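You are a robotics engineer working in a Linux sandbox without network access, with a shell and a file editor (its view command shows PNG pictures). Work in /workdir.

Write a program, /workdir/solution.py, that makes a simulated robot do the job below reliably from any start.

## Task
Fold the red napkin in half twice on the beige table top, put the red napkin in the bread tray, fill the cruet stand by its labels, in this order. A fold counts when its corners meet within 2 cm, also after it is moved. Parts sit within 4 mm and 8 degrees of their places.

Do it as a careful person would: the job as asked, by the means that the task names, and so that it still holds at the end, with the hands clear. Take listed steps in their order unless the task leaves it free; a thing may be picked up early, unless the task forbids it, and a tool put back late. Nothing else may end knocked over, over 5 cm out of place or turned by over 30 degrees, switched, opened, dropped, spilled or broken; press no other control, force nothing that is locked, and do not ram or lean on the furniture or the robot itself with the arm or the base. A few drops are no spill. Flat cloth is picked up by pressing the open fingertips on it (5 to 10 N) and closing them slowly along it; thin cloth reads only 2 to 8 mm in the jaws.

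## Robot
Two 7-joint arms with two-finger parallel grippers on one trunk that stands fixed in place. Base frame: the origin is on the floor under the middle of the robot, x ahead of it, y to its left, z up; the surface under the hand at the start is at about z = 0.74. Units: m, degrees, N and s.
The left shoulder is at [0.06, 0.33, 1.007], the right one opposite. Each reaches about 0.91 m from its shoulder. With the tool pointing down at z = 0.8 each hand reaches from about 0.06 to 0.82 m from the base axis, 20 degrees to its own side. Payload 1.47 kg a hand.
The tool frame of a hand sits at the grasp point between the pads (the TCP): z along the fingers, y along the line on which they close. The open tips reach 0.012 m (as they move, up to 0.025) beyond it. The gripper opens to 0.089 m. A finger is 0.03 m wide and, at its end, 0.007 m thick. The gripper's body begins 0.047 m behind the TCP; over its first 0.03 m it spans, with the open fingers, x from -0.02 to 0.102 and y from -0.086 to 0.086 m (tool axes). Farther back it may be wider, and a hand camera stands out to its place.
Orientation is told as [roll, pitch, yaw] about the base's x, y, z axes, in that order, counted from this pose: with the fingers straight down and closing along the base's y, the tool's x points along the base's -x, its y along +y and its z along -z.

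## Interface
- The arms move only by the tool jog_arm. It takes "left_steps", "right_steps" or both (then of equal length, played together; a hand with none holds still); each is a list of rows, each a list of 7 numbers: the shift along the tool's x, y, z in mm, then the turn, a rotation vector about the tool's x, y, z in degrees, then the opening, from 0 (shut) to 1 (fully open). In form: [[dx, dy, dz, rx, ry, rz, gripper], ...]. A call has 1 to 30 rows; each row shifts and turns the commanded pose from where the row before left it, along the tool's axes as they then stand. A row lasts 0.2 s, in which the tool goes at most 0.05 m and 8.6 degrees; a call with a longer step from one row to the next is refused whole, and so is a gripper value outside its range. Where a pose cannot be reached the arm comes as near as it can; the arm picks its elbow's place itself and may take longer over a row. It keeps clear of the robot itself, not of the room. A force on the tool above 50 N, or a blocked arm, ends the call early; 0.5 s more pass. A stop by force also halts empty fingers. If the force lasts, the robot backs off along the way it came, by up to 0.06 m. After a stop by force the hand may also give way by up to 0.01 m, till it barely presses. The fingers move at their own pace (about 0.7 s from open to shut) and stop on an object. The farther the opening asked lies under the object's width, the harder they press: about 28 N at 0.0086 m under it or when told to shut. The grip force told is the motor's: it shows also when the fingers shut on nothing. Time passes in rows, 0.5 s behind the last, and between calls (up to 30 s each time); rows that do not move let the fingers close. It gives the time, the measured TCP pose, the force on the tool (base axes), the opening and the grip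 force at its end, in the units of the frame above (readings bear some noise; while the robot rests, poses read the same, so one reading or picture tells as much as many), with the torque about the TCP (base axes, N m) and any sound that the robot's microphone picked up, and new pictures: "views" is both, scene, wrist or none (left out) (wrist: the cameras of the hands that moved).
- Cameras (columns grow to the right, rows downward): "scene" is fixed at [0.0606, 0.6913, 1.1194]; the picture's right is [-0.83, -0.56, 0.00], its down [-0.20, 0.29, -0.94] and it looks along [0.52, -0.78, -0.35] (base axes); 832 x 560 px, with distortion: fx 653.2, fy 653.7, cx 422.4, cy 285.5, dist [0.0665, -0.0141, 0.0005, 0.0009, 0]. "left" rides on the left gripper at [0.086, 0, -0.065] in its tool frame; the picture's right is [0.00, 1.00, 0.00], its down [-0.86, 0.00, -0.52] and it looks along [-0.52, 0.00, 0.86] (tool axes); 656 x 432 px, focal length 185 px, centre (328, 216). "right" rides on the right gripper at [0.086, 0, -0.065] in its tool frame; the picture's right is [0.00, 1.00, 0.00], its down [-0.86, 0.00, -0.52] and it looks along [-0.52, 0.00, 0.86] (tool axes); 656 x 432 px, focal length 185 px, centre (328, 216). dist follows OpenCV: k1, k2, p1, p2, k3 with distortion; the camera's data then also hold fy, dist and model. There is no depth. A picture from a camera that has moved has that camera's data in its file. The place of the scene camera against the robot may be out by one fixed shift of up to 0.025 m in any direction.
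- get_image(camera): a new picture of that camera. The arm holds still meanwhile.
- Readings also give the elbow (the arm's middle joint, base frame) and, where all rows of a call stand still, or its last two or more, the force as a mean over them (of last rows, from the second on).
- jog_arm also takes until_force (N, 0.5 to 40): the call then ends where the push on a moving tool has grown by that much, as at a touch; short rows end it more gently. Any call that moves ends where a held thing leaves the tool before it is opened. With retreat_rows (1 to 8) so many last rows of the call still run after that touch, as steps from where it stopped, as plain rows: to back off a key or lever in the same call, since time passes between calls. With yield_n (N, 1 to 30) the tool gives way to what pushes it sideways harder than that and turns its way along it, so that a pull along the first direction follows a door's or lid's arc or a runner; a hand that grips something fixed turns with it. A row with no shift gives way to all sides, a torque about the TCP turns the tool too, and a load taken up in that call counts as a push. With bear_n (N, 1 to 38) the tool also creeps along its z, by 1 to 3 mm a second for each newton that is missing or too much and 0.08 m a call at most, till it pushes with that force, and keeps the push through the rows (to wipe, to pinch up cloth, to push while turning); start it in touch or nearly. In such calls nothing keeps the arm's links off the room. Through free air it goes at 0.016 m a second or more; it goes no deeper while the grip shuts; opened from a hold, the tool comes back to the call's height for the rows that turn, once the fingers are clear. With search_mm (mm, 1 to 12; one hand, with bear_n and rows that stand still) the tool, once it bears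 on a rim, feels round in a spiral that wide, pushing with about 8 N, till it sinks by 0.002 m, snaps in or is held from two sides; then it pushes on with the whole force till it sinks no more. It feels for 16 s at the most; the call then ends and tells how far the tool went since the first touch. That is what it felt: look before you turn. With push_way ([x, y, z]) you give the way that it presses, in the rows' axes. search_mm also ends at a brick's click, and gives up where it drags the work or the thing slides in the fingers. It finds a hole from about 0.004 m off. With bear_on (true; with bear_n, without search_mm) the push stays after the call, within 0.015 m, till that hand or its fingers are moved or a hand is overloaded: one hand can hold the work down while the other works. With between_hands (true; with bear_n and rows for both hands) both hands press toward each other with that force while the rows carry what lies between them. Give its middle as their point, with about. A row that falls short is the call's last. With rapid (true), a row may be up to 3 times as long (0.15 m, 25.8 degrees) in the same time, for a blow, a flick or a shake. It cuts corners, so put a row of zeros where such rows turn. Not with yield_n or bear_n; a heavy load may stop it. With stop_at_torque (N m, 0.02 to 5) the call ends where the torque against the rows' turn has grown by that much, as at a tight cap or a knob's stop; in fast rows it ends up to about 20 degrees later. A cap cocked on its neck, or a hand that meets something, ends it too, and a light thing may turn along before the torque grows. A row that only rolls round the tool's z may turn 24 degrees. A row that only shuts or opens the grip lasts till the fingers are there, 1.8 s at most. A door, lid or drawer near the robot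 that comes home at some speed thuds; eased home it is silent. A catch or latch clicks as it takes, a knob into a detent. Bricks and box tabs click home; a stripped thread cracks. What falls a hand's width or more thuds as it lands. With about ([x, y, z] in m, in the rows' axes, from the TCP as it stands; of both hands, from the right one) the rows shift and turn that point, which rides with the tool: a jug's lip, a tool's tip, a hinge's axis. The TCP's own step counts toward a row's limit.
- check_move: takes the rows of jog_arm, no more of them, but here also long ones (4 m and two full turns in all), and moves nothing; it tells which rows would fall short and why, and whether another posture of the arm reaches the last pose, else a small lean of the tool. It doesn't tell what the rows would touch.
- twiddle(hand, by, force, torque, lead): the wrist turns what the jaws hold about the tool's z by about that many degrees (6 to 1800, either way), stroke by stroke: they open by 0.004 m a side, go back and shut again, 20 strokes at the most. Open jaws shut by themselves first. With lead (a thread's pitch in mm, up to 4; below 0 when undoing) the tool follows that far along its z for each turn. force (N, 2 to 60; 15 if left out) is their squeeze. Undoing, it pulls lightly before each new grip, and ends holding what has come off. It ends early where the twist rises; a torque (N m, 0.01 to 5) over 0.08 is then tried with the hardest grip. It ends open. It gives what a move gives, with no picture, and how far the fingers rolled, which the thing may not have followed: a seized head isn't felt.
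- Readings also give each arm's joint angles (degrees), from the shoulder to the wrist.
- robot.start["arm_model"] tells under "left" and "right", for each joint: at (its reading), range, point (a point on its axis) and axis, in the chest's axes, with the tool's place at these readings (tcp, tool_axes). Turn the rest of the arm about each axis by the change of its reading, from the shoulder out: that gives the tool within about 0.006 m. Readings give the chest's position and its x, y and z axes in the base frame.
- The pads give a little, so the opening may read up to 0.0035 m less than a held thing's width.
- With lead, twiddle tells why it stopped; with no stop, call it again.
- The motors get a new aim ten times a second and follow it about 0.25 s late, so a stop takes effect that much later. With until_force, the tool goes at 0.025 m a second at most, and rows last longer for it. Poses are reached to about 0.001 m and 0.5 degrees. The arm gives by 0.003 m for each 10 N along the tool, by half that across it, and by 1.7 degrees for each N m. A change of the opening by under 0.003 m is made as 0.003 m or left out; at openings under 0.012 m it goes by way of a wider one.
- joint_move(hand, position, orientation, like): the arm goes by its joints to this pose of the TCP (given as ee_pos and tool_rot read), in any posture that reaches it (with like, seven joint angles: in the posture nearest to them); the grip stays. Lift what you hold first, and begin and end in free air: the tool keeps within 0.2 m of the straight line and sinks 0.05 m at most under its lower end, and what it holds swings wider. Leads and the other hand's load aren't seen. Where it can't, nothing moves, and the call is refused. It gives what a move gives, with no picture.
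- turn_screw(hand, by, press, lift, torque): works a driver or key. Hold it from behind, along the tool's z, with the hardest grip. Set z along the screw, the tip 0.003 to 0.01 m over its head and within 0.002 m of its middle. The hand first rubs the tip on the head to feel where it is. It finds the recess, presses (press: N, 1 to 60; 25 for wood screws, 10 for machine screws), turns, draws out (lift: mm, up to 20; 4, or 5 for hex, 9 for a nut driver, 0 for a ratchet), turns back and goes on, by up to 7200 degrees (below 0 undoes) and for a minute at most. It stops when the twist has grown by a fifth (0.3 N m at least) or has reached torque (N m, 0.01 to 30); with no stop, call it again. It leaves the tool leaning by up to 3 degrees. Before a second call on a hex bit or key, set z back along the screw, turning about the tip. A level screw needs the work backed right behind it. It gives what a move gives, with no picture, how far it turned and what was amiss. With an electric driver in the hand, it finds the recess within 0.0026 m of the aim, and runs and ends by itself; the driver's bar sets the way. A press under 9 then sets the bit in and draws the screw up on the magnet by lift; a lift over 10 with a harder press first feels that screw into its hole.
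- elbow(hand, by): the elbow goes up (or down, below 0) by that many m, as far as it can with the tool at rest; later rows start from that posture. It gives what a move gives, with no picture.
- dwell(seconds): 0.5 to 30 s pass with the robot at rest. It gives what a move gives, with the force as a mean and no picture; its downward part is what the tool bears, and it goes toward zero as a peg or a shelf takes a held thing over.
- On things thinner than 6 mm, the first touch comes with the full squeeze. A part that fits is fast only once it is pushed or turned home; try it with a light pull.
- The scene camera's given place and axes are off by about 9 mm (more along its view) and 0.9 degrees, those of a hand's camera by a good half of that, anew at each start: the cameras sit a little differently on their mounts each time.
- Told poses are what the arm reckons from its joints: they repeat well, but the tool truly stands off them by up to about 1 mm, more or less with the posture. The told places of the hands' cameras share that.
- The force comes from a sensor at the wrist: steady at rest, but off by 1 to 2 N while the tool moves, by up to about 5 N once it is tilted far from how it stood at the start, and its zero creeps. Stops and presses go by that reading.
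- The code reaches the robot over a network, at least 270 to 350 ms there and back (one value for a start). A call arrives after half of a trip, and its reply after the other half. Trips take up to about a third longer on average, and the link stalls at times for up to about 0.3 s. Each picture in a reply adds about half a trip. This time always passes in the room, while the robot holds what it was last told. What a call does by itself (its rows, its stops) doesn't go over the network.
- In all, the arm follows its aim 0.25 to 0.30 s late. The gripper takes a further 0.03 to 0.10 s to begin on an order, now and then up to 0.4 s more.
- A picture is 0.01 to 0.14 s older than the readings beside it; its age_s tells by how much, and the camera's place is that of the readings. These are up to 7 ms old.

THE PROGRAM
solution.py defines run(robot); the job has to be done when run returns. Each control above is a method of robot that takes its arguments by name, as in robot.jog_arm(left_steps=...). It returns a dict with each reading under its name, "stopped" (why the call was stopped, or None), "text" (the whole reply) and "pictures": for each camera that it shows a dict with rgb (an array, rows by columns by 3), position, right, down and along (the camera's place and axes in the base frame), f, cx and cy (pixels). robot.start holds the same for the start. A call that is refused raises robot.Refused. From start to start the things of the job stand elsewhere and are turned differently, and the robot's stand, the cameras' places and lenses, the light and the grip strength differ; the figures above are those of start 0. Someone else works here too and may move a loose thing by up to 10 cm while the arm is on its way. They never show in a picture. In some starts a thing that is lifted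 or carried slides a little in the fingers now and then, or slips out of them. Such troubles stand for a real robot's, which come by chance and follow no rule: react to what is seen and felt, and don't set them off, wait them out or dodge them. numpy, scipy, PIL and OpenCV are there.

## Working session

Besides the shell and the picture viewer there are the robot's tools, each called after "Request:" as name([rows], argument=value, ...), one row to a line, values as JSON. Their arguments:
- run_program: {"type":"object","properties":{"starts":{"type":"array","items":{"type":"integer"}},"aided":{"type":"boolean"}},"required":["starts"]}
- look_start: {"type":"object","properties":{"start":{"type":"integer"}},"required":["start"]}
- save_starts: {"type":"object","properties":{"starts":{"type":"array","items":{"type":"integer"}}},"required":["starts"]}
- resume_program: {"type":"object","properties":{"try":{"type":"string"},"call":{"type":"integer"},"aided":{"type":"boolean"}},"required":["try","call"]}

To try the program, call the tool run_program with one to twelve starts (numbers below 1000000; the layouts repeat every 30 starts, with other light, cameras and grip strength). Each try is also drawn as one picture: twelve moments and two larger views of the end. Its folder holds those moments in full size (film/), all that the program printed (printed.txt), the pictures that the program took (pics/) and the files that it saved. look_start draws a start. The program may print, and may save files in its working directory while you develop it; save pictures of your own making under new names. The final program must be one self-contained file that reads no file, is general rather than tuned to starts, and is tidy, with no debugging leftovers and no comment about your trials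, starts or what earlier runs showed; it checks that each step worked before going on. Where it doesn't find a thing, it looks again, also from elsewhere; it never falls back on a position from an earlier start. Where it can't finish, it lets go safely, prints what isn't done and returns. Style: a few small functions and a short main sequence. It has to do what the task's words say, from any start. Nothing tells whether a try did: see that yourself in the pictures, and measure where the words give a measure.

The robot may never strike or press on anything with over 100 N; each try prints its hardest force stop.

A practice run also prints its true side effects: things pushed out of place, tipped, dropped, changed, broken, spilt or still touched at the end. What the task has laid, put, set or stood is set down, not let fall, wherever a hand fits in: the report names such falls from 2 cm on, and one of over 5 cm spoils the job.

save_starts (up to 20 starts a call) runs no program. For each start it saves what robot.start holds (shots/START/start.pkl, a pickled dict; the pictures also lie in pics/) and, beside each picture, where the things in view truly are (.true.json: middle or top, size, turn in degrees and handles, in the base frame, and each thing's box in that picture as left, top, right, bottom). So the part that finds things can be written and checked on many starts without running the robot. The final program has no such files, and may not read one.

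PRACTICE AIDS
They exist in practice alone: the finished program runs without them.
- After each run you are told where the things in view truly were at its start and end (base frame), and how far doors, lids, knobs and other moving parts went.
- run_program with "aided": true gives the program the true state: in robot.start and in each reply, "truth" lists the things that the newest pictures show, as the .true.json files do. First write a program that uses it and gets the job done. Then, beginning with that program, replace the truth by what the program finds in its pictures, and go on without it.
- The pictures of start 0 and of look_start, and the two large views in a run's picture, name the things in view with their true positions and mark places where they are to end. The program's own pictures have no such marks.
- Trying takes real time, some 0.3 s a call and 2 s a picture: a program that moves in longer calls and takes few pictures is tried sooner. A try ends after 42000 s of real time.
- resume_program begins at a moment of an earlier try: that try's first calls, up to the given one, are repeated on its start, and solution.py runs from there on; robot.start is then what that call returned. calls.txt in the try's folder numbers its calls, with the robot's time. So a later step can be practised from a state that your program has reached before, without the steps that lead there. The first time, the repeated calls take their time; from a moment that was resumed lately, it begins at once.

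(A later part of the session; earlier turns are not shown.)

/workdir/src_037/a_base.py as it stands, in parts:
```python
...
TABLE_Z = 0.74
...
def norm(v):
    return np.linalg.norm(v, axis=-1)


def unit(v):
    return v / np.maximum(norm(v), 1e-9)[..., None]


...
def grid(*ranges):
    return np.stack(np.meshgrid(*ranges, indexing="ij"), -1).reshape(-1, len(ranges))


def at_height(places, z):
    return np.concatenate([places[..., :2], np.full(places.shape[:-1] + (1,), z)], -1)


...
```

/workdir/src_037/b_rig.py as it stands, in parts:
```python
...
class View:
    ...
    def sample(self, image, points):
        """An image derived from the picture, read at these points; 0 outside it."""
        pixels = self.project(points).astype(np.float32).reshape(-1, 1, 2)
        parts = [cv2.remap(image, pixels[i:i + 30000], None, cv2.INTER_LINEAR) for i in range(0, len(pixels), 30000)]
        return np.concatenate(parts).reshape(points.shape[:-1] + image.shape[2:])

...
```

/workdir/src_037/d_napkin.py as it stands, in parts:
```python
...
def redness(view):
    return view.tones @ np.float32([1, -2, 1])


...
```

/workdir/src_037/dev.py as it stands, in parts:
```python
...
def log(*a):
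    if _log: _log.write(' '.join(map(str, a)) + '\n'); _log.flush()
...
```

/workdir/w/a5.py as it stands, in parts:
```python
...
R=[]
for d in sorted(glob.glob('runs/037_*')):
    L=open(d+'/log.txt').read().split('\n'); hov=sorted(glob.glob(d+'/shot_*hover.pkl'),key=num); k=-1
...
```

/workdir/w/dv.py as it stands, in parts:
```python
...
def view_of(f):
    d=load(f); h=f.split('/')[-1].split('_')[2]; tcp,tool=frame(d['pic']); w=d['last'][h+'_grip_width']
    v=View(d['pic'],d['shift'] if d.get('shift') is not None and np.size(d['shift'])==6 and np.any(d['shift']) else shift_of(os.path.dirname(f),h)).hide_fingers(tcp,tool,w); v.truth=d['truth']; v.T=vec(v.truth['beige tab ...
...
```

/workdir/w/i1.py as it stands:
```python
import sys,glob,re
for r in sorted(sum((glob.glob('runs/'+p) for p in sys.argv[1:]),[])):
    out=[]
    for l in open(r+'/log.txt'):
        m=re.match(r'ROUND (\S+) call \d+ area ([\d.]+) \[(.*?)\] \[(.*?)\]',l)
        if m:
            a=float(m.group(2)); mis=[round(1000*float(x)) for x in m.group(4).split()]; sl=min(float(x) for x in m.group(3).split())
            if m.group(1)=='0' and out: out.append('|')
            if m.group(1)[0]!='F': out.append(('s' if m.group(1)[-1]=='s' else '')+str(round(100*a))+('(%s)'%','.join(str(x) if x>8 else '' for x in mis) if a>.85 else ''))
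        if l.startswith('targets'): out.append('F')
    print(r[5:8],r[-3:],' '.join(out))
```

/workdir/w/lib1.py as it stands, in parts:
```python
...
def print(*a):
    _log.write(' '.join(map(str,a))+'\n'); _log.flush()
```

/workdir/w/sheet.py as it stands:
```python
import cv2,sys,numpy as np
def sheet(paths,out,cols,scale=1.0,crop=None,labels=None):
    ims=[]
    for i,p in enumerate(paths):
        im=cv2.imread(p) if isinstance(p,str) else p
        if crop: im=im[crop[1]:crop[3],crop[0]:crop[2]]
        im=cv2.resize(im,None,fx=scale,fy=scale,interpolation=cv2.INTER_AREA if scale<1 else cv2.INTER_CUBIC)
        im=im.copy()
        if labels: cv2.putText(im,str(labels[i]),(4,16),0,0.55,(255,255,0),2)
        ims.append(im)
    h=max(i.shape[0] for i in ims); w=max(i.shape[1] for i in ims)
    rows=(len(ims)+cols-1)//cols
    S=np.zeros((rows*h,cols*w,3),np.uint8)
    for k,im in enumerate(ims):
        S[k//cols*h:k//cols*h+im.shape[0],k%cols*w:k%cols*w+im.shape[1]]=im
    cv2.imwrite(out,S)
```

```bash
cd /workdir && cat > w/a6.py <<'E'
import sys,glob,re,numpy as np
def arrs(l): return [np.array(eval(m)) for m in re.findall(r'\[\[.*?\]\]',l)]
f=lambda a:' '.join('%3d'%round(x) for x in a)
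for d in sorted(glob.glob(f'runs/{sys.argv[1]}_*')):
    L=open(d+'/log.txt').read().split('\n')
    for i,l in enumerate(L):
        if l.startswith('ST slid'): a=arrs(l)[0]; ri=L[i-1].split()[-1]
        if l.startswith('ST tgrip'): g=arrs(l)[0]; w=[m for m in L[:i] if 'swept' in m and ' left ' in m][-1].split()[-1]
        if l.startswith('ST laid'):
            t=arrs(next(m for m in L[i:] if m.startswith('ST tray')))[0]; sp=lambda c:np.linalg.norm(c[:,None]-c,axis=2).max()
            print(d[-3:],'%3d ->%3d'%(sp(a),sp(t)),'o',f(a[:,0]-a[1,0]),'->',f(g[:,0]-g[1,0]),'->',f(t[:,0]-t[1,0]),'| s',f(a[:,1]-a[1,1]),'->',f(t[:,1]-t[1,1]),'| z',f(t[:,2]-744),ri,w)
E
python3 w/a6.py 037; grep -h -A1 "^GAP" runs/035_*/log.txt | grep -v "^--" | cut -c1-110 | paste - - | awk '{print $2, $(NF>0?0:0)}' | cut -c1-200 | sed 's/\.0//g' | head -50
```

```text
810  34 -> 33 o  -8   0   1  -5 -> -12   0   1  -5 -> -11   0   7   8 | s  24   0  -9  -3 ->  22   0  -6  -4 | z   1  12   6   1 0.003 0.0072
811  30 -> 26 o -23   0  -4 -16 -> -22   0  -3 -16 -> -20   0  -3 -17 | s   6   0 -17  -7 ->   5   0 -15  -7 | z   6   4   1   1 0.003 0.0044
812  18 -> 22 o  -7   0   2  -4 -> -10   0   1  -5 -> -16   0   2   4 | s   4   0  17  16 ->   9   0  19  16 | z  10   6   4   4 0.003 0.0101
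815  23 -> 21 o  -6   0  -9 -22 ->  -6   0  -9 -22 ->  -3   0  -8 -12 | s   7   0 -10  -7 ->   9   0 -11 -10 | z   3   1   1   1 0.003 0.0095
815  24 -> 19 o  -3   0 -14 -23 ->  -3   0 -14 -23 -> -11   0 -15 -16 | s  -5   0  -5  -7 ->   0   0  -6  -7 | z   8   9   4   1 0.003 0.0107
815  28 -> 28 o  -2   0  10  -7 ->  -2   0  10  -8 ->  -3   0  10   5 | s   1   0 -16 -12 ->   4   0 -17 -20 | z   7  20   1   0 0.0015 0.0053
821  34 -> 31 o -13   0 -15 -18 -> -16   0 -16 -18 -> -15   0  -9  15 | s   7   0 -27   1 ->  -1   0 -24  -5 | z   7   7   8   1 0.003 0.0072
821  27 -> 21 o  -5   0  -1 -27 ->  -5   0  -2 -26 ->  -5   0  -2 -21 | s  -2   0  -6  -1 ->  -3   0   0   2 | z  16  15  10  14 0.003 0.0064
823  14 -> 16 o  -8   0  -8 -14 ->  -8   0  -7 -13 ->  -7   0  -2  -4 | s  -5   0  -4   0 -> -15   0  -4   0 | z   4   6   1   1 0.003 0.0072
825  20 -> 18 o  -2   0  -3 -18 ->  -2   0  -4 -17 ->   0   0   0 -10 | s  -6   0  -4   5 ->  -8   0  -4   6 | z   7   5   5   1 0.003 0.0065
825  36 -> 19 o   0   0   0 -26 ->   1   0  -1 -29 ->  -7   0  -3 -17 | s   2   0  15  25 ->   3   0  15  10 | z   3   2   1   1 0.003 0.0068
827  37 -> 25 o   8   0  -1 -17 ->   7   0  -1 -17 ->   3   0   1  -8 | s -18   0   7  10 -> -14   0   7   7 | z  11   4   2   1 0.003 0.0115
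827  34 -> 27 o  -4   0  -4 -32 ->  -5   0  -3 -31 -> -12   0  14  -2 | s   3   0   1   8 ->   6   0  -2   1 | z   8  12   3   1 0.0015 0.0063
832  37 -> 30 o   5   0  -7 -29 ->   5   0  -9 -31 ->   2   0  -5 -12 | s  -5   0  29   9 ->  -2   0  25  -3 | z  13   9   1   1 0.003 0.0097
832  34 -> 26 o  -1   0 -12 -31 ->  -4   0 -12 -31 ->  -9   0  -4 -17 | s   2   0  10  14 ->   6   0  14  17 | z   4  11   3   1 0.003 0.0072
836  20 -> 12 o  -4   0 -10 -18 ->  -8   0  -5 -14 ->  -9   0   1   1 | s   3   0  12  10 ->   8   0   6   2 | z   4   3   1   1 0.003 0.0064
839  30 -> 18 o   1   0 -12 -25 ->   1   0 -10 -23 ->   1   0  -7 -13 | s  -1   0  13  15 ->   0   0  11   7 | z  10   3   1   1 0.003 0.0063
18 GAP 18 [[17, -5], [15, -3], [0, 0]] 0.248 004	ST seen 42 [[-398, -67, 741], [-378, -67, 742], [-417, -81, 748], [-399, -64, 743]]
13 GAP 13 [[11, -8], [9, -6], [0, 0]] 0.248 0025	ST seen 41 [[-398, -67, 741], [-377, -68, 741], [-415, -82, 748], [-390, -64, 744]]
28 GAP 28 [[27, -8], [22, -2], [0, 0]] 0.25 004	ST seen 47 [[-165, 519, 745], [-169, 523, 750], [-211, 515, 754], [-193, 531, 748]]
27 GAP 27 [[21, -12], [-3, 1], [0, 0]] 0.252 0025	ST seen 44 [[-165, 519, 745], [-169, 523, 747], [-209, 516, 750], [-189, 532, 746]]
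21 GAP 21 [[14, -15], [-3, -2], [0, 0]] 0.242 004	ST seen 42 [[-165, 519, 745], [-169, 523, 746], [-207, 517, 749], [-182, 531, 747]]
22 GAP 22 [[14, -14], [-4, -2], [0, 0]] 0.258 0055	ST seen 41 [[-166, 519, 745], [-169, 523, 747], [-207, 517, 749], [-182, 531, 747]]
22 GAP 22 [[14, -14], [-4, -2], [0, 0]] 0.244 None	ST seen 41 [[-165, 518, 745], [-169, 523, 747], [-206, 517, 749], [-182, 530, 747]]
24 GAP 24 [[6, 11], [-2, 24], [0, 0]] 0.258 004	ST seen 40 [[-394, 33, 742], [-387, 25, 749], [-427, 28, 743], [-395, 15, 752]]
13 GAP 13 [[7, 2], [-1, 12], [0, 0]] 0.256 0025	ST seen 40 [[-394, 32, 741], [-387, 24, 748], [-427, 27, 743], [-398, 22, 752]]
31 GAP 31 [[26, 16], [26, 16], [0, 0]] 0.229 004	ST seen 42 [[-187, 519, 747], [-188, 508, 755], [-228, 514, 746], [-204, 502, 757]]
18 GAP 18 [[12, 13], [9, 16], [0, 0]] 0.23 0025	ST seen 41 [[-187, 519, 746], [-188, 509, 753], [-227, 513, 746], [-199, 503, 758]]
16 GAP 16 [[14, 7], [12, 9], [0, 0]] 0.236 004	ST seen 42 [[-186, 518, 745], [-187, 508, 754], [-227, 514, 746], [-200, 508, 757]]
43 GAP 43 [[2, 1], [-33, 27], [0, 0]] 0.272 004	ST seen 43 [[598, 111, 741], [597, 116, 741], [564, 137, 741], [562, 120, 741]]
37 GAP 37 [[-0, 0], [-34, 13], [0, 0]] 0.269 0025	ST seen 35 [[597, 126, 741], [596, 123, 741], [565, 137, 741], [562, 120, 741]]
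4 GAP 4 [[-3, 0], [-4, 2], [0, 0]] 0.269 004	ST seen 35 [[596, 128, 741], [596, 124, 741], [564, 138, 741], [562, 120, 741]]
24 GAP 24 [[1, -1], [-18, 13], [0, 0]] 0.295 004	ST seen 20 [[-149, 510, 749], [-147, 507, 749], [-162, 520, 745], [-158, 500, 745]]
29 GAP 29 [[18, -7], [-7, 7], [0, 0]] 0.254 004	ST seen 39 [[-383, 12, 742], [-360, -0, 741], [-399, 0, 742], [-364, -1, 744]]
30 GAP 30 [[12, -8], [-14, 7], [0, 0]] 0.254 0025	ST seen 38 [[-383, 13, 742], [-360, -0, 741], [-398, 0, 743], [-363, -1, 743]]
25 GAP 25 [[19, -4], [-3, 7], [0, 0]] 0.233 004	ST seen 26 [[-16, 503, 746], [4, 493, 745], [-22, 493, 747], [-6, 492, 762]]
25 GAP 25 [[14, -8], [-8, 4], [0, 0]] 0.234 0025	ST seen 27 [[-16, 504, 746], [5, 494, 745], [-22, 494, 746], [3, 494, 751]]
14 GAP 14 [[9, -7], [-3, 1], [0, 0]] 0.235 004	ST seen 28 [[-16, 504, 746], [5, 494, 745], [-23, 495, 746], [1, 496, 749]]
17 GAP 17 [[17, -1], [16, -0], [0, 0]] 0.245 004	ST seen 44 [[-404, 50, 750], [-370, 46, 744], [-414, 44, 743], [-397, 42, 743]]
11 GAP 11 [[11, -2], [8, 1], [0, 0]] 0.247 0025	ST seen 42 [[-405, 51, 750], [-370, 48, 743], [-412, 44, 743], [-385, 44, 744]]
23 GAP 23 [[19, 2], [-2, 11], [0, 0]] 0.229 004	ST seen 33 [[-14, -317, 753], [2, -322, 755], [-29, -328, 747], [-18, -330, 749]]
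20 GAP 20 [[16, 0], [-0, 10], [0, 0]] 0.228 0025	ST seen 25 [[-12, -315, 750], [3, -323, 748], [-21, -329, 748], [-8, -330, 749]]
18 GAP 18 [[4, 1], [-12, 9], [0, 0]] 0.23 004	ST seen 19 [[-12, -315, 750], [4, -323, 748], [-13, -329, 748], [-2, -331, 750]]
5 GAP 5 [[-1, -0], [-4, 2], [0, 0]] 0.265 004	ST seen 41 [[551, 130, 747], [521, 111, 742], [556, 130, 741], [541, 126, 741]]
41 GAP 41 [[40, -9], [38, -6], [0, 0]] 0.21 004	ST seen 39 [[-30, 491, 748], [-56, 473, 747], [-19, 487, 748], [-20, 483, 747]]
23 GAP 23 [[23, -2], [22, -0], [0, 0]] 0.211 0025	ST seen 29 [[-25, 486, 758], [-43, 473, 747], [-18, 489, 745], [-20, 485, 745]]
22 GAP 22 [[22, -2], [20, -1], [0, 0]] 0.217 004	ST seen 30 [[-15, 490, 750], [-41, 473, 747], [-18, 489, 745], [-20, 485, 745]]
25 GAP 25 [[25, -2], [23, -2], [0, 0]] 0.218 0055	ST seen 30 [[-12, 488, 748], [-38, 473, 747], [-19, 489, 746], [-21, 485, 745]]
25 GAP 25 [[25, -3], [24, -2], [0, 0]] 0.219 None	ST seen 31 [[-10, 487, 748], [-38, 473, 747], [-19, 489, 745], [-21, 485, 745]]
9 GAP 9 [[9, 2], [8, 4], [0, 0]] 0.252 004	ST seen 24 [[-386, 89, 741], [-371, 84, 744], [-392, 73, 743], [-378, 80, 745]]
32 GAP 32 [[30, 13], [28, 14], [0, 0]] 0.263 004	ST seen 29 [[28, 468, 747], [26, 465, 752], [10, 454, 751], [1, 467, 756]]
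21 GAP 21 [[10, -3], [-5, 11], [0, 0]] 0.252 004	ST seen 25 [[-422, 77, 741], [-408, 64, 743], [-432, 68, 748], [-417, 64, 754]]
22 GAP 22 [[22, -1], [20, -0], [0, 0]] 0.254 004	ST seen 28 [[-123, 499, 745], [-123, 493, 750], [-133, 499, 756], [-144, 496, 764]]
13 GAP 13 [[12, -2], [11, 0], [0, 0]] 0.251 0025	ST seen 18 [[-124, 500, 745], [-124, 493, 749], [-133, 500, 756], [-137, 498, 758]]
37 GAP 37 [[0, 6], [-32, 19], [0, 0]] 0.264 004	ST seen 30 [[-429, -12, 741], [-399, -8, 743], [-423, -11, 744], [-401, -17, 744]]
2 GAP 2 [[1, -2], [-0, -0], [0, 0]] 0.264 0025	ST seen 31 [[-429, -12, 741], [-399, -8, 743], [-424, -10, 744], [-403, -10, 744]]
32 GAP 32 [[31, 6], [29, 9], [0, 0]] 0.23 004	ST seen 18 [[-137, 504, 744], [-136, 500, 751], [-149, 497, 748], [-145, 496, 759]]
23 GAP 23 [[23, 1], [20, 4], [0, 0]] 0.231 0025	ST seen 13 [[-138, 504, 745], [-136, 500, 746], [-144, 496, 747], [-140, 501, 758]]
9 GAP 9 [[9, -1], [7, -0], [0, 0]] 0.237 004	ST seen 5 [[-136, 502, 745], [-136, 499, 747], [-137, 499, 748], [-137, 500, 750]]
19 GAP 19 [[17, -8], [14, -6], [0, 0]] 0.28 004	ST seen 44 [[-388, -3, 741], [-355, -1, 741], [-399, 5, 744], [-376, 5, 745]]
14 GAP 14 [[-2, -7], [-14, 0], [0, 0]] 0.28 0025	ST seen 47 [[-388, -2, 740], [-354, -1, 741], [-401, 4, 744], [-369, 5, 745]]
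41 GAP 41 [[41, -3], [6, 16], [0, 0]] 0.229 004	ST seen 40 [[-144, -341, 744], [-129, -340, 748], [-169, -335, 746], [-161, -322, 754]
9 GAP 9 [[-0, -9], [-3, -0], [0, 0]] 0.245 0025	ST seen 24 [[-143, -337, 745], [-129, -339, 745], [-152, -333, 748], [-130, -330, 751]
40 GAP 40 [[40, 1], [38, 2], [0, 0]] 0.25 004	ST seen 48 [[-465, 45, 743], [-417, 49, 744], [-435, 48, 750], [-431, 46, 751]]
28 GAP 28 [[28, 2], [26, 4], [0, 0]] 0.25 0025	ST seen 45 [[-464, 45, 745], [-419, 51, 744], [-433, 50, 747], [-428, 45, 747]]
28 GAP 28 [[28, -4], [26, -3], [0, 0]] 0.252 004	ST seen 45 [[-461, 46, 744], [-416, 50, 746], [-430, 52, 743], [-421, 47, 752]]
27 GAP 27 [[26, -4], [25, -2], [0, 0]] 0.253 0055	ST seen 44 [[-460, 46, 745], [-416, 50, 745], [-429, 52, 743], [-419, 48, 746]]
```

```bash
cd /workdir && grep -n "def first_fold" -A28 src_036/f_cloth.py; python3 w/i1.py '036_*' | cut -c1-260; ls w/*.py | tr '\n' ' '
```

```text
438:def first_fold(rig, scene, ends):
439-    """Fold the flat napkin in half by the hem with these ends; returns the way that the hems then face, or None."""
440-    (poses, line, holds), outward = hem_holds(rig, ends), -left_of(unit(ends[1] - ends[0]))
441-    log('pair', True, False, poses['left'].round(2), poses['right'].round(2))
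442-    if not pinch(rig, poses, outward):
443-        return None
444-    side = np.sign(heading(line - 90) @ outward)
445-    way = side * heading(FOLD_LINE - 90)
446-    holds, targets, missing = drape(rig, holds, (line, FOLD_LINE), way, hem_place(scene.table, way))
447-    if (targets is None or max(missing / 1.1, 0.322 - norm(targets[0] - targets[1])) > BLUNT * slack(rig)
448-            or np.ptp(targets @ way) > 0.033):
449-        lay_out(rig, scene, holds, FOLD_LINE, -side)
450-        return None
451-    return close_fold(rig, holds, targets.mean(0), bearing(targets[0] - targets[1]), way, FLAP, 0.022)
452-
453-
454-def hem_gap(rig, hem_way):
455-    """How far apart the corners lie after the first fold, at the worse end; each hand looks at the end below it."""
456-    rig.move({hand: dict(by=vec(0.03 * hem_way, 0), opening=0.004) for hand in HANDS})
457-    middle, gaps = (rig.pose("left") + rig.pose("right"))[:2] / 2, []
458-    for hand in HANDS:
459-        rig.robot.tag = 'hems'
460-        view, ways = rig.look(hand), np.array([unit(rig.pose(hand)[:2] - middle), hem_way])
461-        corners = open_corner(view, Napkin([view], middle), ways, TABLE_Z + 0.002)
462-        gaps.append(norm(corners[:, None] - corners).max())
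463-        log('HEMGAP', hand, round(1000 * gaps[-1]), ((corners - corners[-1]) @ ways.T * 1000).round().tolist()); state('hem', ways)
464-    return max(gaps)
465-
466-
036 780 18 40 62 77 86(,,26,) 89(,,25,) 90(,,25,) 98(,9,16,) 99(,18,,) F 100(,20,,) 99(,,,) F 99(12,20,,) 98(15,,,) 95(,12,,) 94(,13,,) 101(20,22,,9) 98(19,9,,) 91(15,,,) 88(,9,,) 96(9,23,,) 100(13,14,,) 101(12,,,) F 103(15,,,) 101(,,,) F 103(,,,) F 102(,,,) F
036 781 21 45 39 71 80 83 98(9,,,) 100(9,,,) F 50 F 30 28 36 48 46 81 88(,,,) 97(,,,) 98(,,,) F 48 F 24 53 47 48 32 32 21 26 24 22 34 71 64 73 97(,,,21) F 98(,,,21) 97(,,,19) 91(,,,19) 87(,,,15) 85 94(21,,,11)
036 782 23 35 74 100(,,,) F 102(,,,) F 101(,,,) 103(,,,) F 53 F 28 42 34 66 72 79 101(14,,,) F 103(,,,) F 104(,,,) F 51 F 31 23 41 42 31 56 95(9,,,) 94(,,,) 100(,,,) 92(,,,) 99(,,,14) F 94(,,,14) 92(13,,,) 95(12,,,) 91(10,,,) 92(12,,,) 90(,,,) 100(23,,,) 101(,
036 783 18 56 96(,,,) F 50 F 26 25 22 25 63 56 32 34 42 33 54 76 85(21,10,,) 86(,11,,) 86(,,,) 80 81 79 100(,,22,) F 101(,,22,9) 80 25 26 71 94(17,,,) 97(,,,) F 97(,,,) 96(,,,) 94(,,,) 82 84 87(,,13,) 86(,,,) 92(,18,,18) 101(,20,,) F 96(,19,,) 91(,17,,) 94(9,1
036 784 19 41 73 94(,,,) 96(,,,11) 98(,,,) 95(,,,) 92(,,11,) 94(,,,) 90(11,,,10) 96(,,,) F 103(,13,,) 103(,,,) F 100(,18,,) 101(,,,) F 100(,17,,) 62 43 45 84 96(,,10,) 96(,,11,) 98(11,,,) 99(,,,) F 52 F 32 74 90(,,,) 93(,,10,) 102(9,,,) F 52 F 24 23 26 62 76 8
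036 785 28 52 54 88(,,,21) 98(,,26,) F 51 F 38 35 91(,14,21,) 99(12,,17,) 95(16,,19,) 101(14,,11,13) 101(9,,9,) 92(,,,) 96(,,11,) 99(,,,) 94(,,,) F 50 F 26 38 25 27 36 65 83 91(,,21,15) F
036 786 22 57 97(,12,,10) 105(,,,13) 105(,,,) F 51 44 56 58 35 81 100(,,23,) F 45 54 85(10,,10,21) 86(,,20,) 88(,,,) 90(,9,,14) 93(,,,13) 81 77 91(,14,,) 92(,,,12) 81 90(9,,,) 83 102(14,,16,) 102(,,16,) F 98(,,15,14) 99(,,14,) 94(,,13,) 95(,,14,) 100(,,,) F 10
036 791 21 47 103(,,,) F 95(,,,) 101(,,,) 100(,,,) F 53 F 27 31 33 38 83 101(,,,) F
036 793 20 41 51 48 54 56 39 44 92(,,15,) 96(,,9,14) 96(,,,17) 97(,,,19) 92(,15,,) 93(,,,) 103(,,,) 102(,,,) F 52 F 32 20 60 96(16,,16,) 97(,11,10,) 103(,,21,) 105(,,,) 96(,,,) 103(,,,) F 52 F 39 53 86(16,,24,) 94(,11,,12) 96(,,,14) 101(10,,,13) 100(,,,13) 93(
036 798 19 55 98(,29,,) F 102(13,,,) 102(11,,,) 101(19,,,) 102(20,,,) 104(21,,,) 103(21,,,) 95(,,9,) 95(,,,) 104(9,,,) F 52 F 26 27 24 30 59 91(23,12,20,9) 99(33,11,20,) 100(26,,,) 102(27,,,) 102(29,,,) F 102(32,,,) 102(28,,,) 102(29,,,) 102(28,,,) 102(29,,,) 
036 802 21 53 55 52 92(17,15,,) 100(23,,,17) 102(23,,,) F 99(23,,,) 100(,,,) F 100(,,,) F 96(,,,12) 95(,,,) F 24 56 104(,,,) F 53 F 27 78 79 92(,9,9,) 94(,22,,9) 92(,24,10,) 94(,22,9,18) 91(,26,10,19) 97(24,,21,13) 97(9,,20,) 98(16,,23,14) 95(23,,21,) 102(,,,1
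036 807 17 40 100(,9,,) F 51 F 27 26 23 70 75 78 97(,,29,) 100(9,,31,9) 100(,,28,) 101(,,34,) 99(,,30,) F 101(,,33,) 102(,,32,) 101(9,,33,) 102(,,33,) 101(,9,,32) 101(,9,10,28) 94(,29,,) 94(,23,,) 90(,24,,) 94(,11,,) 99(,21,,) 102(,10,,) F 96(,18,,) 97(,14,,) 
w/a1.py w/a2.py w/a3.py w/a4.py w/a5.py w/a6.py w/c1.py w/c2.py w/c3.py w/c4.py w/cal.py w/cl.py w/dv.py w/e1.py w/e2.py w/e3.py w/e36.py w/e37.py w/e38.py w/e4.py w/e5.py w/e6.py w/e7.py w/e8.py w/ed.py w/f1.py w/f2.py w/f3.py w/f4.py w/f_cloth_026.py w/f_cloth_027.py w/f_cloth_drape.py w/f_cloth_mid.py w/f_cloth_old.py w/g1.py w/g2.py w/g3.py w/g4.py w/g5.py w/g6.py w/g7.py w/g8.py w/g9.py w/h1.py w/h2.py w/h3.py w/h4.py w/h5.py w/h6.py w/h7.py w/h8.py w/i1.py w/j1.py w/j2.py w/j3.py w/j4.py w/j5.py w/k1.py w/k2.py w/k3.py w/k4.py w/k5.py w/kin0.py w/lay.py w/lib0.py w/lib1.py w/m1.py w/m2.py w/m3.py w/m4.py w/m5.py w/m6.py w/map.py w/mc.py w/mid.py w/n1.py w/n10.py w/n11.py w/n2.py w/n3.py w/n4.py w/n5.py w/n6.py w/n7.py w/n8.py w/n9.py w/n9b.py w/q1.py w/q2.py w/q3.py w/q4.py w/q5.py w/q6.py w/r1.py w/r2.py w/r3.py w/r4.py w/r5.py w/s1.py w/s2.py w/sheet.py w/sum.py w/t.py w/t1.py w/t2.py w/v1.py w/v10.py w/v11.py w/v12.py w/v13.py w/v14.py w/v15.py w/v16.py w/v2.py w/v3.py w/v4.py w/v5.py w/v6.py w/v7.py w/v8.py w/v9.py w/view.py w/x1.py w/x10.py w/x11.py w/x2.py w/x3.py w/x4.py w/x5.py w/x6.py w/x7.py w/x8.py w/x9.py w/y0.py w/y1.py 
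```

```bash
cd /workdir && cat > w/a7.py <<'E'
import sys,glob,re,numpy as np
def arrs(l): return [np.array(eval(m)) for m in re.findall(r'\[\[.*?\]\]',l)]
for d in sorted(sum((glob.glob(f'runs/{p}') for p in sys.argv[1:]),[])):
    L=open(d+'/log.txt').read().split('\n'); out=[]; 
    for i,l in enumerate(L):
        if l.startswith('SMOOTH'): out.append('s')
        if l.startswith('targets'): out.append('F')
        if l.startswith('pair') : out.append('p')
        if l.startswith('ROUND'):
            a=float(l.split('area')[1].split()[0]); c=arrs(L[i+1])[0]
            if a<.85: out.append('%d'%(100*a)); continue
            p=c[:,:2]; m=p.mean(0); o=np.argsort(np.arctan2(*(p-m).T[::-1])); face='+' if (list(o).index(1)-list(o).index(0))%4 in (1,) else '-' if (list(o).index(1)-list(o).index(0))%4==3 else '?'
            D=np.linalg.norm(p[:,None]-p,axis=2); s=np.sort(D,1)[:,1:]; 
            # shortfall of each corner: mean of its two sides against the two other sides
            sh=np.array([1000*(.327-s[k,:2].mean()) for k in range(4)]); k=sh.argmax()
            out.append('[%d%s'%(100*a,face)+(' %d:%d z%d %s'%(k,sh[k],1000*c[k,2]-740,('F' if p[k,0]>m[0] else 'N')+('L' if p[k,1]>m[1] else 'R')) if sh[k]>17 else '')+']')
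    print(d[5:8],d[-3:],''.join(x if x in 'spF' else ' '+x for x in out))
E
python3 w/a7.py '036_*0' '036_*78[46]' '036_*798' '036_*80[27]' '037_*83[369]' '037_*812' '037_*82[35]'
```

```text
036 780  17p 40p 61p 76p [86+ 3:62 z1 FL]p [89+ 3:44 z1 FL]s [89+ 3:55 z1 FL]p [98+]ss [99+ 2:19 z21 FR]pF [100+]s [99+ 3:19 z12 FL]pF [98+ 2:36 z18 FR]ss [97+ 2:44 z1 FR]p [94+ 2:53 z9 FR]s [94+ 2:53 z13 FR]p [100+ 2:38 z15 FR]sss [98+ 2:48 z1 FR]p [90- 2:40 z10 NR]s [88- 2:46 z19 NR]p [96- 2:44 z6 NR]ss [100- 2:24 z7 NR]p [101-]pF [102-]s [101-]pF [102-]pF [102-]pF 51p 41p 46p 41p 44p 53p 44p 43p 50p 27p 78p 74p [90+ 3:66 z3 FR]p [87+ 3:67 z2 FR]ss [86+ 3:67 z1 FR]p [88+ 3:59 z3 FR]s [88+ 2:54 z1 NR]p [95+ 3:62 z1 FL]pF [100+ 3:44 z0 FL]ss [99+ 3:41 z1 FL]p [98+ 3:60 z1 NL]s [99+ 3:62 z1 NL]p [100+ 3:50 z1 NL]ss [99+ 3:55 z1 NL]p [93- 3:74 z6 FR]ss [102- 3:42 z1 FR]p [97- 3:46 z1 FR]s [99- 3:37 z19 FR]pF [94- 3:57 z1 FR]s [98- 3:57 z2 FR]p [95- 3:68 z1 FR]s [97- 3:41 z24 FR]p [99- 2:22 z13 FL]pF [94- 3:40 z25 FR]s [96- 3:28 z15 FR]p [94- 3:39 z16 FR]
036 784  18p 41p 73p [94+ 1:26 z1 NR]p [95+ 0:25 z1 NL]s [97+]p [94+ 2:19 z1 FR]p [92- 2:62 z11 NL]s [93- 2:60 z11 NL]p [89- 1:42 z6 FR]ss [96- 0:35 z1 FL]pF [103- 1:19 z21 FR]s [103-]pF [100- 0:20 z1 FL]s [100-]pF [100- 1:23 z26 FR]s 62p 43p 44p 84p [96+ 3:33 z13 NR]p [95+ 3:21 z10 NR]p [97+ 3:22 z8 NR]s [99+]pF 52F 31p 74p [90- 1:46 z8 FL]p [93- 0:33 z2 NL]ss [101-]pF 52F 23p 22p 26p 62p 75p 84p [98+ 3:24 z0 FL]pF 33p 34p 61p [98- 3:18 z4 FL]s [101-]pF 26p 38
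036 786  21p 57p [97- 0:20 z3 FL]p [104-]s [105-]pF 50p 43p 55p 58p 35p 80p [100+ 3:35 z4 FL]pF 45p 53p [85+ 0:86 z8 NL]sss [86+ 0:64 z1 NL]p [88+ 0:48 z2 NR]p [89+ 0:55 z3 NR]ss [93+ 0:43 z3 NR]p 80p 76p [91- 3:56 z20 FR]p [92- 1:55 z4 NL]s 81p [89- 1:44 z1 FL]s 82p [102- 2:18 z3 FR]s [102-]pF [97- 1:37 z1 FL]ss [98- 1:23 z1 FL]p [94- 0:51 z4 NL]s [95- 1:48 z-9 FL]p [100-]pF [104-]s [105-]p [101- 2:30 z14 FL]ss [102- 1:19 z10 NL]pF 31p 83p [93+ 1:34 z13 FR]p [99+ 1:31 z17 FR]ss [101+]p [98+]s [101+]p [93- 3:28 z11 FR]pF [88- 0:40 z11 NR]s [87- 3:31 z12 FR]p 79p [102- 3:24 z16 FR]s [104-]pF 52F 25
036 798  19p 55p [97- 2:60 z1 FR]pF [101-]s [102-]p [101- 3:18 z9 NR]s [102-]p [104-]s [103- 3:18 z6 NR]p [95+ 2:30 z2 NL]ss [94+ 2:23 z2 NL]p [104+]pF 51F 26 26p 23p 29p 58p [90- 0:86 z18 FR]p [98- 1:54 z5 NR]sss [100- 1:46 z3 NR]p [101- 1:44 z4 NR]ss [101- 1:45 z3 NR]pF [101- 1:43 z4 NR]s [102- 1:45 z4 NR]p [102- 1:44 z4 NR]s [101- 1:47 z3 NR]p [102- 1:43 z3 NR]s [101- 1:46 z3 NR]p [91+ 1:49 z1 NR]s [95+ 1:29 z1 NR]p [103+ 1:33 z8 NR]pF 28p 39p 42p 53p [89- 2:60 z8 NL]ss [91- 1:54 z6 NR]p [91- 2:39 z8 NL]p
036 802  21p 53p 55p 52p [92- 2:32 z2 FR]p [99- 0:31 z1 NL]s [102- 3:23 z21 NR]pF [98- 3:18 z21 NR]s [100-]pF [100- 1:23 z3 FL]pF [96- 1:37 z1 FL]s [94- 0:38 z2 NL]pF 24p 55p [104+]pF 52F 27p 78p 78p [91+ 2:55 z3 NR]p [93+ 2:42 z1 NR]ss [91+ 2:45 z1 NR]p [93+ 0:39 z15 FL]sss [90+ 2:46 z1 NR]p [97- 1:54 z12 FL]ss [96- 0:38 z-21 NL]p [97- 0:48 z1 NL]ss [95- 0:42 z-18 NL]p [101- 1:19 z19 NL]pF [98- 1:17 z21 NL]s [99-]pF 52F 54p 60p 72p [95- 1:33 z1 NL]p [95- 1:18 z1 NL]pF 51F
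036 807  17p 39p [100-]pF 51F 27 25p 23p 70p 74p 77p [96- 1:51 z2 FL]p [100- 1:47 z1 FL]sss [100- 1:46 z1 FL]p [100- 1:47 z1 FL]ss [99- 1:48 z1 FL]pF [101- 1:43 z1 FL]s [102- 1:41 z1 FL]p [101- 1:42 z1 FL]ss [102- 1:43 z1 FL]p [101- 1:44 z1 NL]s [101- 1:48 z1 NL]p [94+ 1:68 z10 FR]s [94+ 1:61 z19 FR]p [90+ 1:59 z26 FR]s [93+ 0:32 z16 NR]p [99+ 1:42 z16 FR]s [101+]pF [96+ 2:30 z1 FL]s [97+ 3:24 z0 NL]p [91+ 2:43 z1 FL]ss [94+ 2:28 z1 FL]p [92+ 2:38 z1 FL]p [88- 1:59 z16 NL]p [90- 0:59 z8 FR]s [90- 0:58 z10 FR]p [91- 0:44 z18 FR]s [93- 0:45 z18 FR]p [85- 0:62 z27 FL]p [102- 0:24 z19 FL]s [102- 0:19 z18 FL]pF [99- 0:22 z19 FL]s [99- 0:19 z19 FL]p [94- 1:42 z1 FR]p [100- 2:29 z1 NR]s [99- 1:35 z1 FR]p [94+ 2:51 z8 NR]ss [103+]p [98+ 1:32 z10 NL]pF 30p 37p 25p 24p 29p 73p [99- 1:25 z7 FR]s [99- 1:24 z7 FR]p [101- 1:19 z8 FR]ss [100- 1:19 z7 FR]p [97- 1:29 z8 FR]s [98- 1:26 z7 FR]p [89+ 2:45 z11 NR]
037 812  22p 27p 64p 82p [88- 0:30 z18 FR]p [89- 0:34 z16 FL]s [99-]p [94- 3:27 z1 NL]p [92+ 2:31 z7 NR]p [98+]s [100+]pF 49 48 23p 36p 35p 29p 45p 36p 31p 27p 19p 22p 31p 34p 52p 59p 83p [94- 3:22 z9 FL]p [93- 3:32 z14 FL]ss [94- 3:23 z4 FL]
037 823  19p 41p [100-]p [103-]pF 52 51p [98-]pF 50 49p 43p 66p [103+]pF 52 30p 37p 39p 48p 71p [101-]pF 52 52p 52p 59p 46p 77p [102+ 3:31 z1 NR]p [95+ 0:42 z10 FR]ss [96+ 2:38 z12 NL]p [97+ 2:40 z12 NL]s [97+ 2:41 z13 NL]p [89- 3:59 z12 NR]ss [90- 3:44 z4 NR]p [102- 3:27 z3 NR]pF 51 51p 48p 60
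037 825  20p 35p 67p [89- 1:72 z1 NL]p [101-]pF 52 38p 44p 69p 58p [85+ 3:55 z2 FL]p [93+ 1:27 z4 NR]p [103+]pF 52 51 20p 18p 20p 15p 34p 45p 28p 30p 62p 75p [94- 0:34 z13 NL]p [97-]
037 833  19p 41p 40p 56p 75p [85+ 2:80 z2 NL]p [100+ 2:18 z1 NR]s [100+]pF 51 51p 44p 45p 47p 32p 51p 43p 30p 23p 41p [95+ 3:53 z3 FR]p [96+ 2:40 z10 NR]s [96+ 3:38 z4 FR]p [91+ 2:50 z8 NR]p 84p [89- 0:54 z7 FL]p [89- 0:46 z12 NL]ss [91- 0:39 z12 NL]p [92- 0:37 z2 NL]s [91- 0:34 z1 NL]p [98- 1:32 z5 NL]ss [100- 1:30 z5 NL]pF 51p 35p 74p 75p [101+ 1:23 z6 FL]pF 52 51p [93+ 1:61 z6 NL]pF 52 51p [90+ 2:53 z1 FR]
037 836  20p 47p [96- 2:24 z1 FR]pF 52 51 20p 16p 17p 17p 19p 19p 20p 21p 24p 37p 26p 37p 44p 60p [90+ 3:50 z1 FR]p [99+ 2:24 z12 NR]s [100+ 3:18 z0 FR]p [103+]ss [103+]pF 55 49p 70p [101+]p [101+ 2:21 z7 NR]sss [103+]pF 55 51p 49p 49p 42
037 839  19p 32p 60p 59p 43p 70p 72p [88- 1:82 z1 FL]p [87- 1:77 z1 NL]p [91- 1:74 z1 NR]s [90- 1:79 z1 NR]p [85+ 2:54 z1 FL]p [93+ 0:25 z4 NR]p [93+ 1:26 z1 FL]p [94+ 2:25 z1 NR]p 84p [104-]pF 49 49 47 27p 32p 59p [99+]pF 49 29p 27p 28p 62p 64p [88+ 2:91 z1 FL]p 78p [95+ 2:54 z1 FL]s [85+ 1:69 z1 FR]
```

```bash
cd /workdir && cat > w/a8.py <<'E'
exec(open('w/dv.py').read())
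def arrs(l): return [np.array(eval(m)) for m in re.findall(r'\[\[.*?\]\]',l)]
f=lambda a:' '.join('%4d'%round(x) for x in a)
num=lambda p:int(p.split('shot_')[1].split('_')[0])
ims=[];lab=[]
for d in sorted(glob.glob('runs/037_*')):
    L=open(d+'/log.txt').read().split('\n'); M=sorted(glob.glob(d+'/shot_*_mid.pkl'),key=num); k=-1
    for i,l in enumerate(L):
        if l.startswith('MID'): ml=l; pre=arrs(L[i+1])[0]
        if not l.startswith('LOPS'): continue
        k+=1; hem=ml.split()[1]; poses=eval(ml[ml.index('{'):])
        ends=arrs(ml)[0]; hw=unit(ends[1]-ends[0]); al=np.array([hw[1],-hw[0]]); al*=np.sign(al[0]); W=np.array([al,hw])
        c=arrs(L[i+1])[0]; H=1000*W@poses[hem][:2]
        h=arrs(next(m for m in L[i:] if m.startswith('ST hang')))[0]; a=arrs(next(m for m in L[i:] if m.startswith('ST layA')))[0]
        v=view_of(M[k]); offsets = grid(np.arange(-0.18, 0.18, 0.001), np.arange(0, 0.13, 0.001))
        red = v.sample(cv2.erode(redness(v), np.ones((2, 2))), at_height(ends.mean(0) + offsets @ W, TABLE_Z + 0.003)) > 0.25
        near, far = 1000*offsets[np.where(red[:, None], offsets @ [[-0.5, 0.5], [1, 1]], -1).argmax(0)]
        wd=[m.split()[-1] for m in L[i:i+9] if ' hang ' in m and m[0]=='#']; w0=[m.split()[-1] for m in L[i-5:i] if 'pinched' in m and m[0]=='#']
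        if hem=='right': wd=wd[::-1]; w0=w0[::-1]
        print(d[-3:],hem[0],'reach',f(abs(c[:,0]-H[0])),'seen',f([far[0],-near[0]]),'s',f(c[:,1]-H[1]),'| hz',f(h[:,2]-h[:,2].min()),'o',f(a[:,0]-a[:,0].max()),*w0,'>',*wd)
        ims.append(v.rgb[120:330,60:596,::-1].astype(np.uint8)); lab.append(d[-3:]+' hzT %d'%(h[[0,3],2].sum()-h[1:3,2].sum()))
sheet(ims,'w/a.jpg',4,.9,labels=lab)
E
python3 w/a8.py
```

```text
810 l reach  127  129  121  137 seen  111  136 s   27   26    8   20 | hz   11    0   10    5 o   -5    0  -11  -14 0.0029 0.0024 > 0.0029 0.0024
810 l reach  124  132  132  133 seen  124  131 s   29   15   17   13 | hz    8    2    0    7 o   -7    0   -2   -9 0.0032 0.0032 > 0.0032 0.0032
811 l reach  135  144  140  123 seen  140  137 s   14   12   15   12 | hz   26    0    0   40 o    0   -7  -16  -20 0.0104 0.0027 > 0.0104 0.0027
811 l reach  117  140  131  140 seen  138  139 s   27   23   23   22 | hz   31    0    3    5 o  -23    0   -1  -13 0.0032 0.002 > 0.0032 0.002
811 r reach  140  140  135  118 seen  137  131 s   12   13   17   20 | hz    6    0    2   26 o   -2    0   -9  -39 0.0032 0.0024 > 0.0032 0.0024
812 r reach  137  134  136  139 seen  126  131 s   -5   -3   14   11 | hz    7    5    0    2 o   -2   -2    0   -6 0.0031 0.0019 > 0.0031 0.0019
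815 l reach  141  141  133  129 seen  137  130 s   15   13   22   20 | hz    4    0    2    7 o   -2    0   -7  -17 0.0025 0.002 > 0.0025 0.002
815 r reach  137  143  134  136 seen  138  128 s    5    7   10    7 | hz    9    0    5    5 o   -3    0  -14  -21 0.0027 0.0027 > 0.0027 0.0027
815 r reach  119  118  134  138 seen  134  131 s   33   29   14    2 | hz   18   15    0   10 o   -9   -7    0  -12 0.0025 0.0095 > 0.0025 0.0095
821 r reach  123  139  130  141 seen  135  138 s   25   19    5   13 | hz   19    0    4    9 o  -13    0  -15  -18 0.0032 0.0029 > 0.0029 0.0029
821 r reach  141  143  140  135 seen  139  140 s    9   10   11   13 | hz   10    0    0    8 o   -3    0   -1  -20 0.0035 0.0019 > 0.0035 0.0019
821 l reach  140  140  139  123 seen  130  142 s   15   17   16   20 | hz   21    0    2   47 o   -8    0   -7  -50 0.0024 0.0019 > 0.0019 0.0019
823 r reach  125  138  137  141 seen  137  139 s   13   15    8    9 | hz   15    0    2    6 o   -7    0   -5  -12 0.0029 0.0032 > 0.0029 0.0032
825 r reach  138  140  136  136 seen  132  140 s    6   11   10   11 | hz   12    0    1    6 o    0    0   -2  -18 0.0023 0.0031 > 0.0023 0.0031
825 l reach  140  137  138  126 seen  134  134 s   14   15   21   21 | hz    6    1    0   17 o    0    0   -1  -32 0.0031 0.0021 > 0.0031 0.0021
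827 r reach  141  133  133  134 seen  130  131 s  -14    6   28   30 | hz    4    0    1    4 o    0    0   -1  -16 0.0032 0.0021 > 0.0032 0.0021
827 l reach  142  140  143  138 seen  142  141 s   19   23   18   18 | hz    2    0    0   11 o    0   -1   -7  -34 0.0023 0.0023 > 0.0027 0.0023
827 l reach  140  137  141  137 seen  123  137 s   18   17   -2   -8 | hz    6    3    0   10 o    0  -15   -9  -26 0.0023 0.0027 > 0.0023 0.0027
832 l reach  143  125  139  130 seen  128  135 s   -6    3   30   31 | hz    5   15    0   14 o    0  -13  -12  -29 0.0029 0.0025 > 0.0029 0.0029
832 l reach  138  140  137  133 seen  146  134 s    5    8   31   29 | hz    9    6    0   16 o    0  -11  -11  -27 0.0021 0.0029 > 0.0021 0.0029
832 l reach  145  145  154  141 seen  143  148 s   -1    4   17   13 | hz   28    0    1   32 o  -32    0  -94  -66 0.0021 0.0025 > 0.0021 0.0025
832 l reach  142  141  153  140 seen  141  147 s   10   10    5    4 | hz    7    4    0   15 o   -1    0  -10  -29 0.0021 0.0025 > 0.0021 0.0025
836 l reach  138  138  140  137 seen  134  141 s   17   13   17   15 | hz    4    0    6    7 o    0   -2  -11  -19 0.0024 0.0028 > 0.0024 0.0028
839 r reach  135  123  125  130 seen  106  128 s  -10    3   23    3 | hz    3    3    0   30 o    0   -6  -11  -52 0.0021 0.0024 > 0.0021 0.0024
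839 r reach  139  139  130  124 seen  139  128 s   13   13   24   25 | hz    6    0    6   14 o    0   -1  -10  -25 0.0024 0.0021 > 0.0024 0.0021
```

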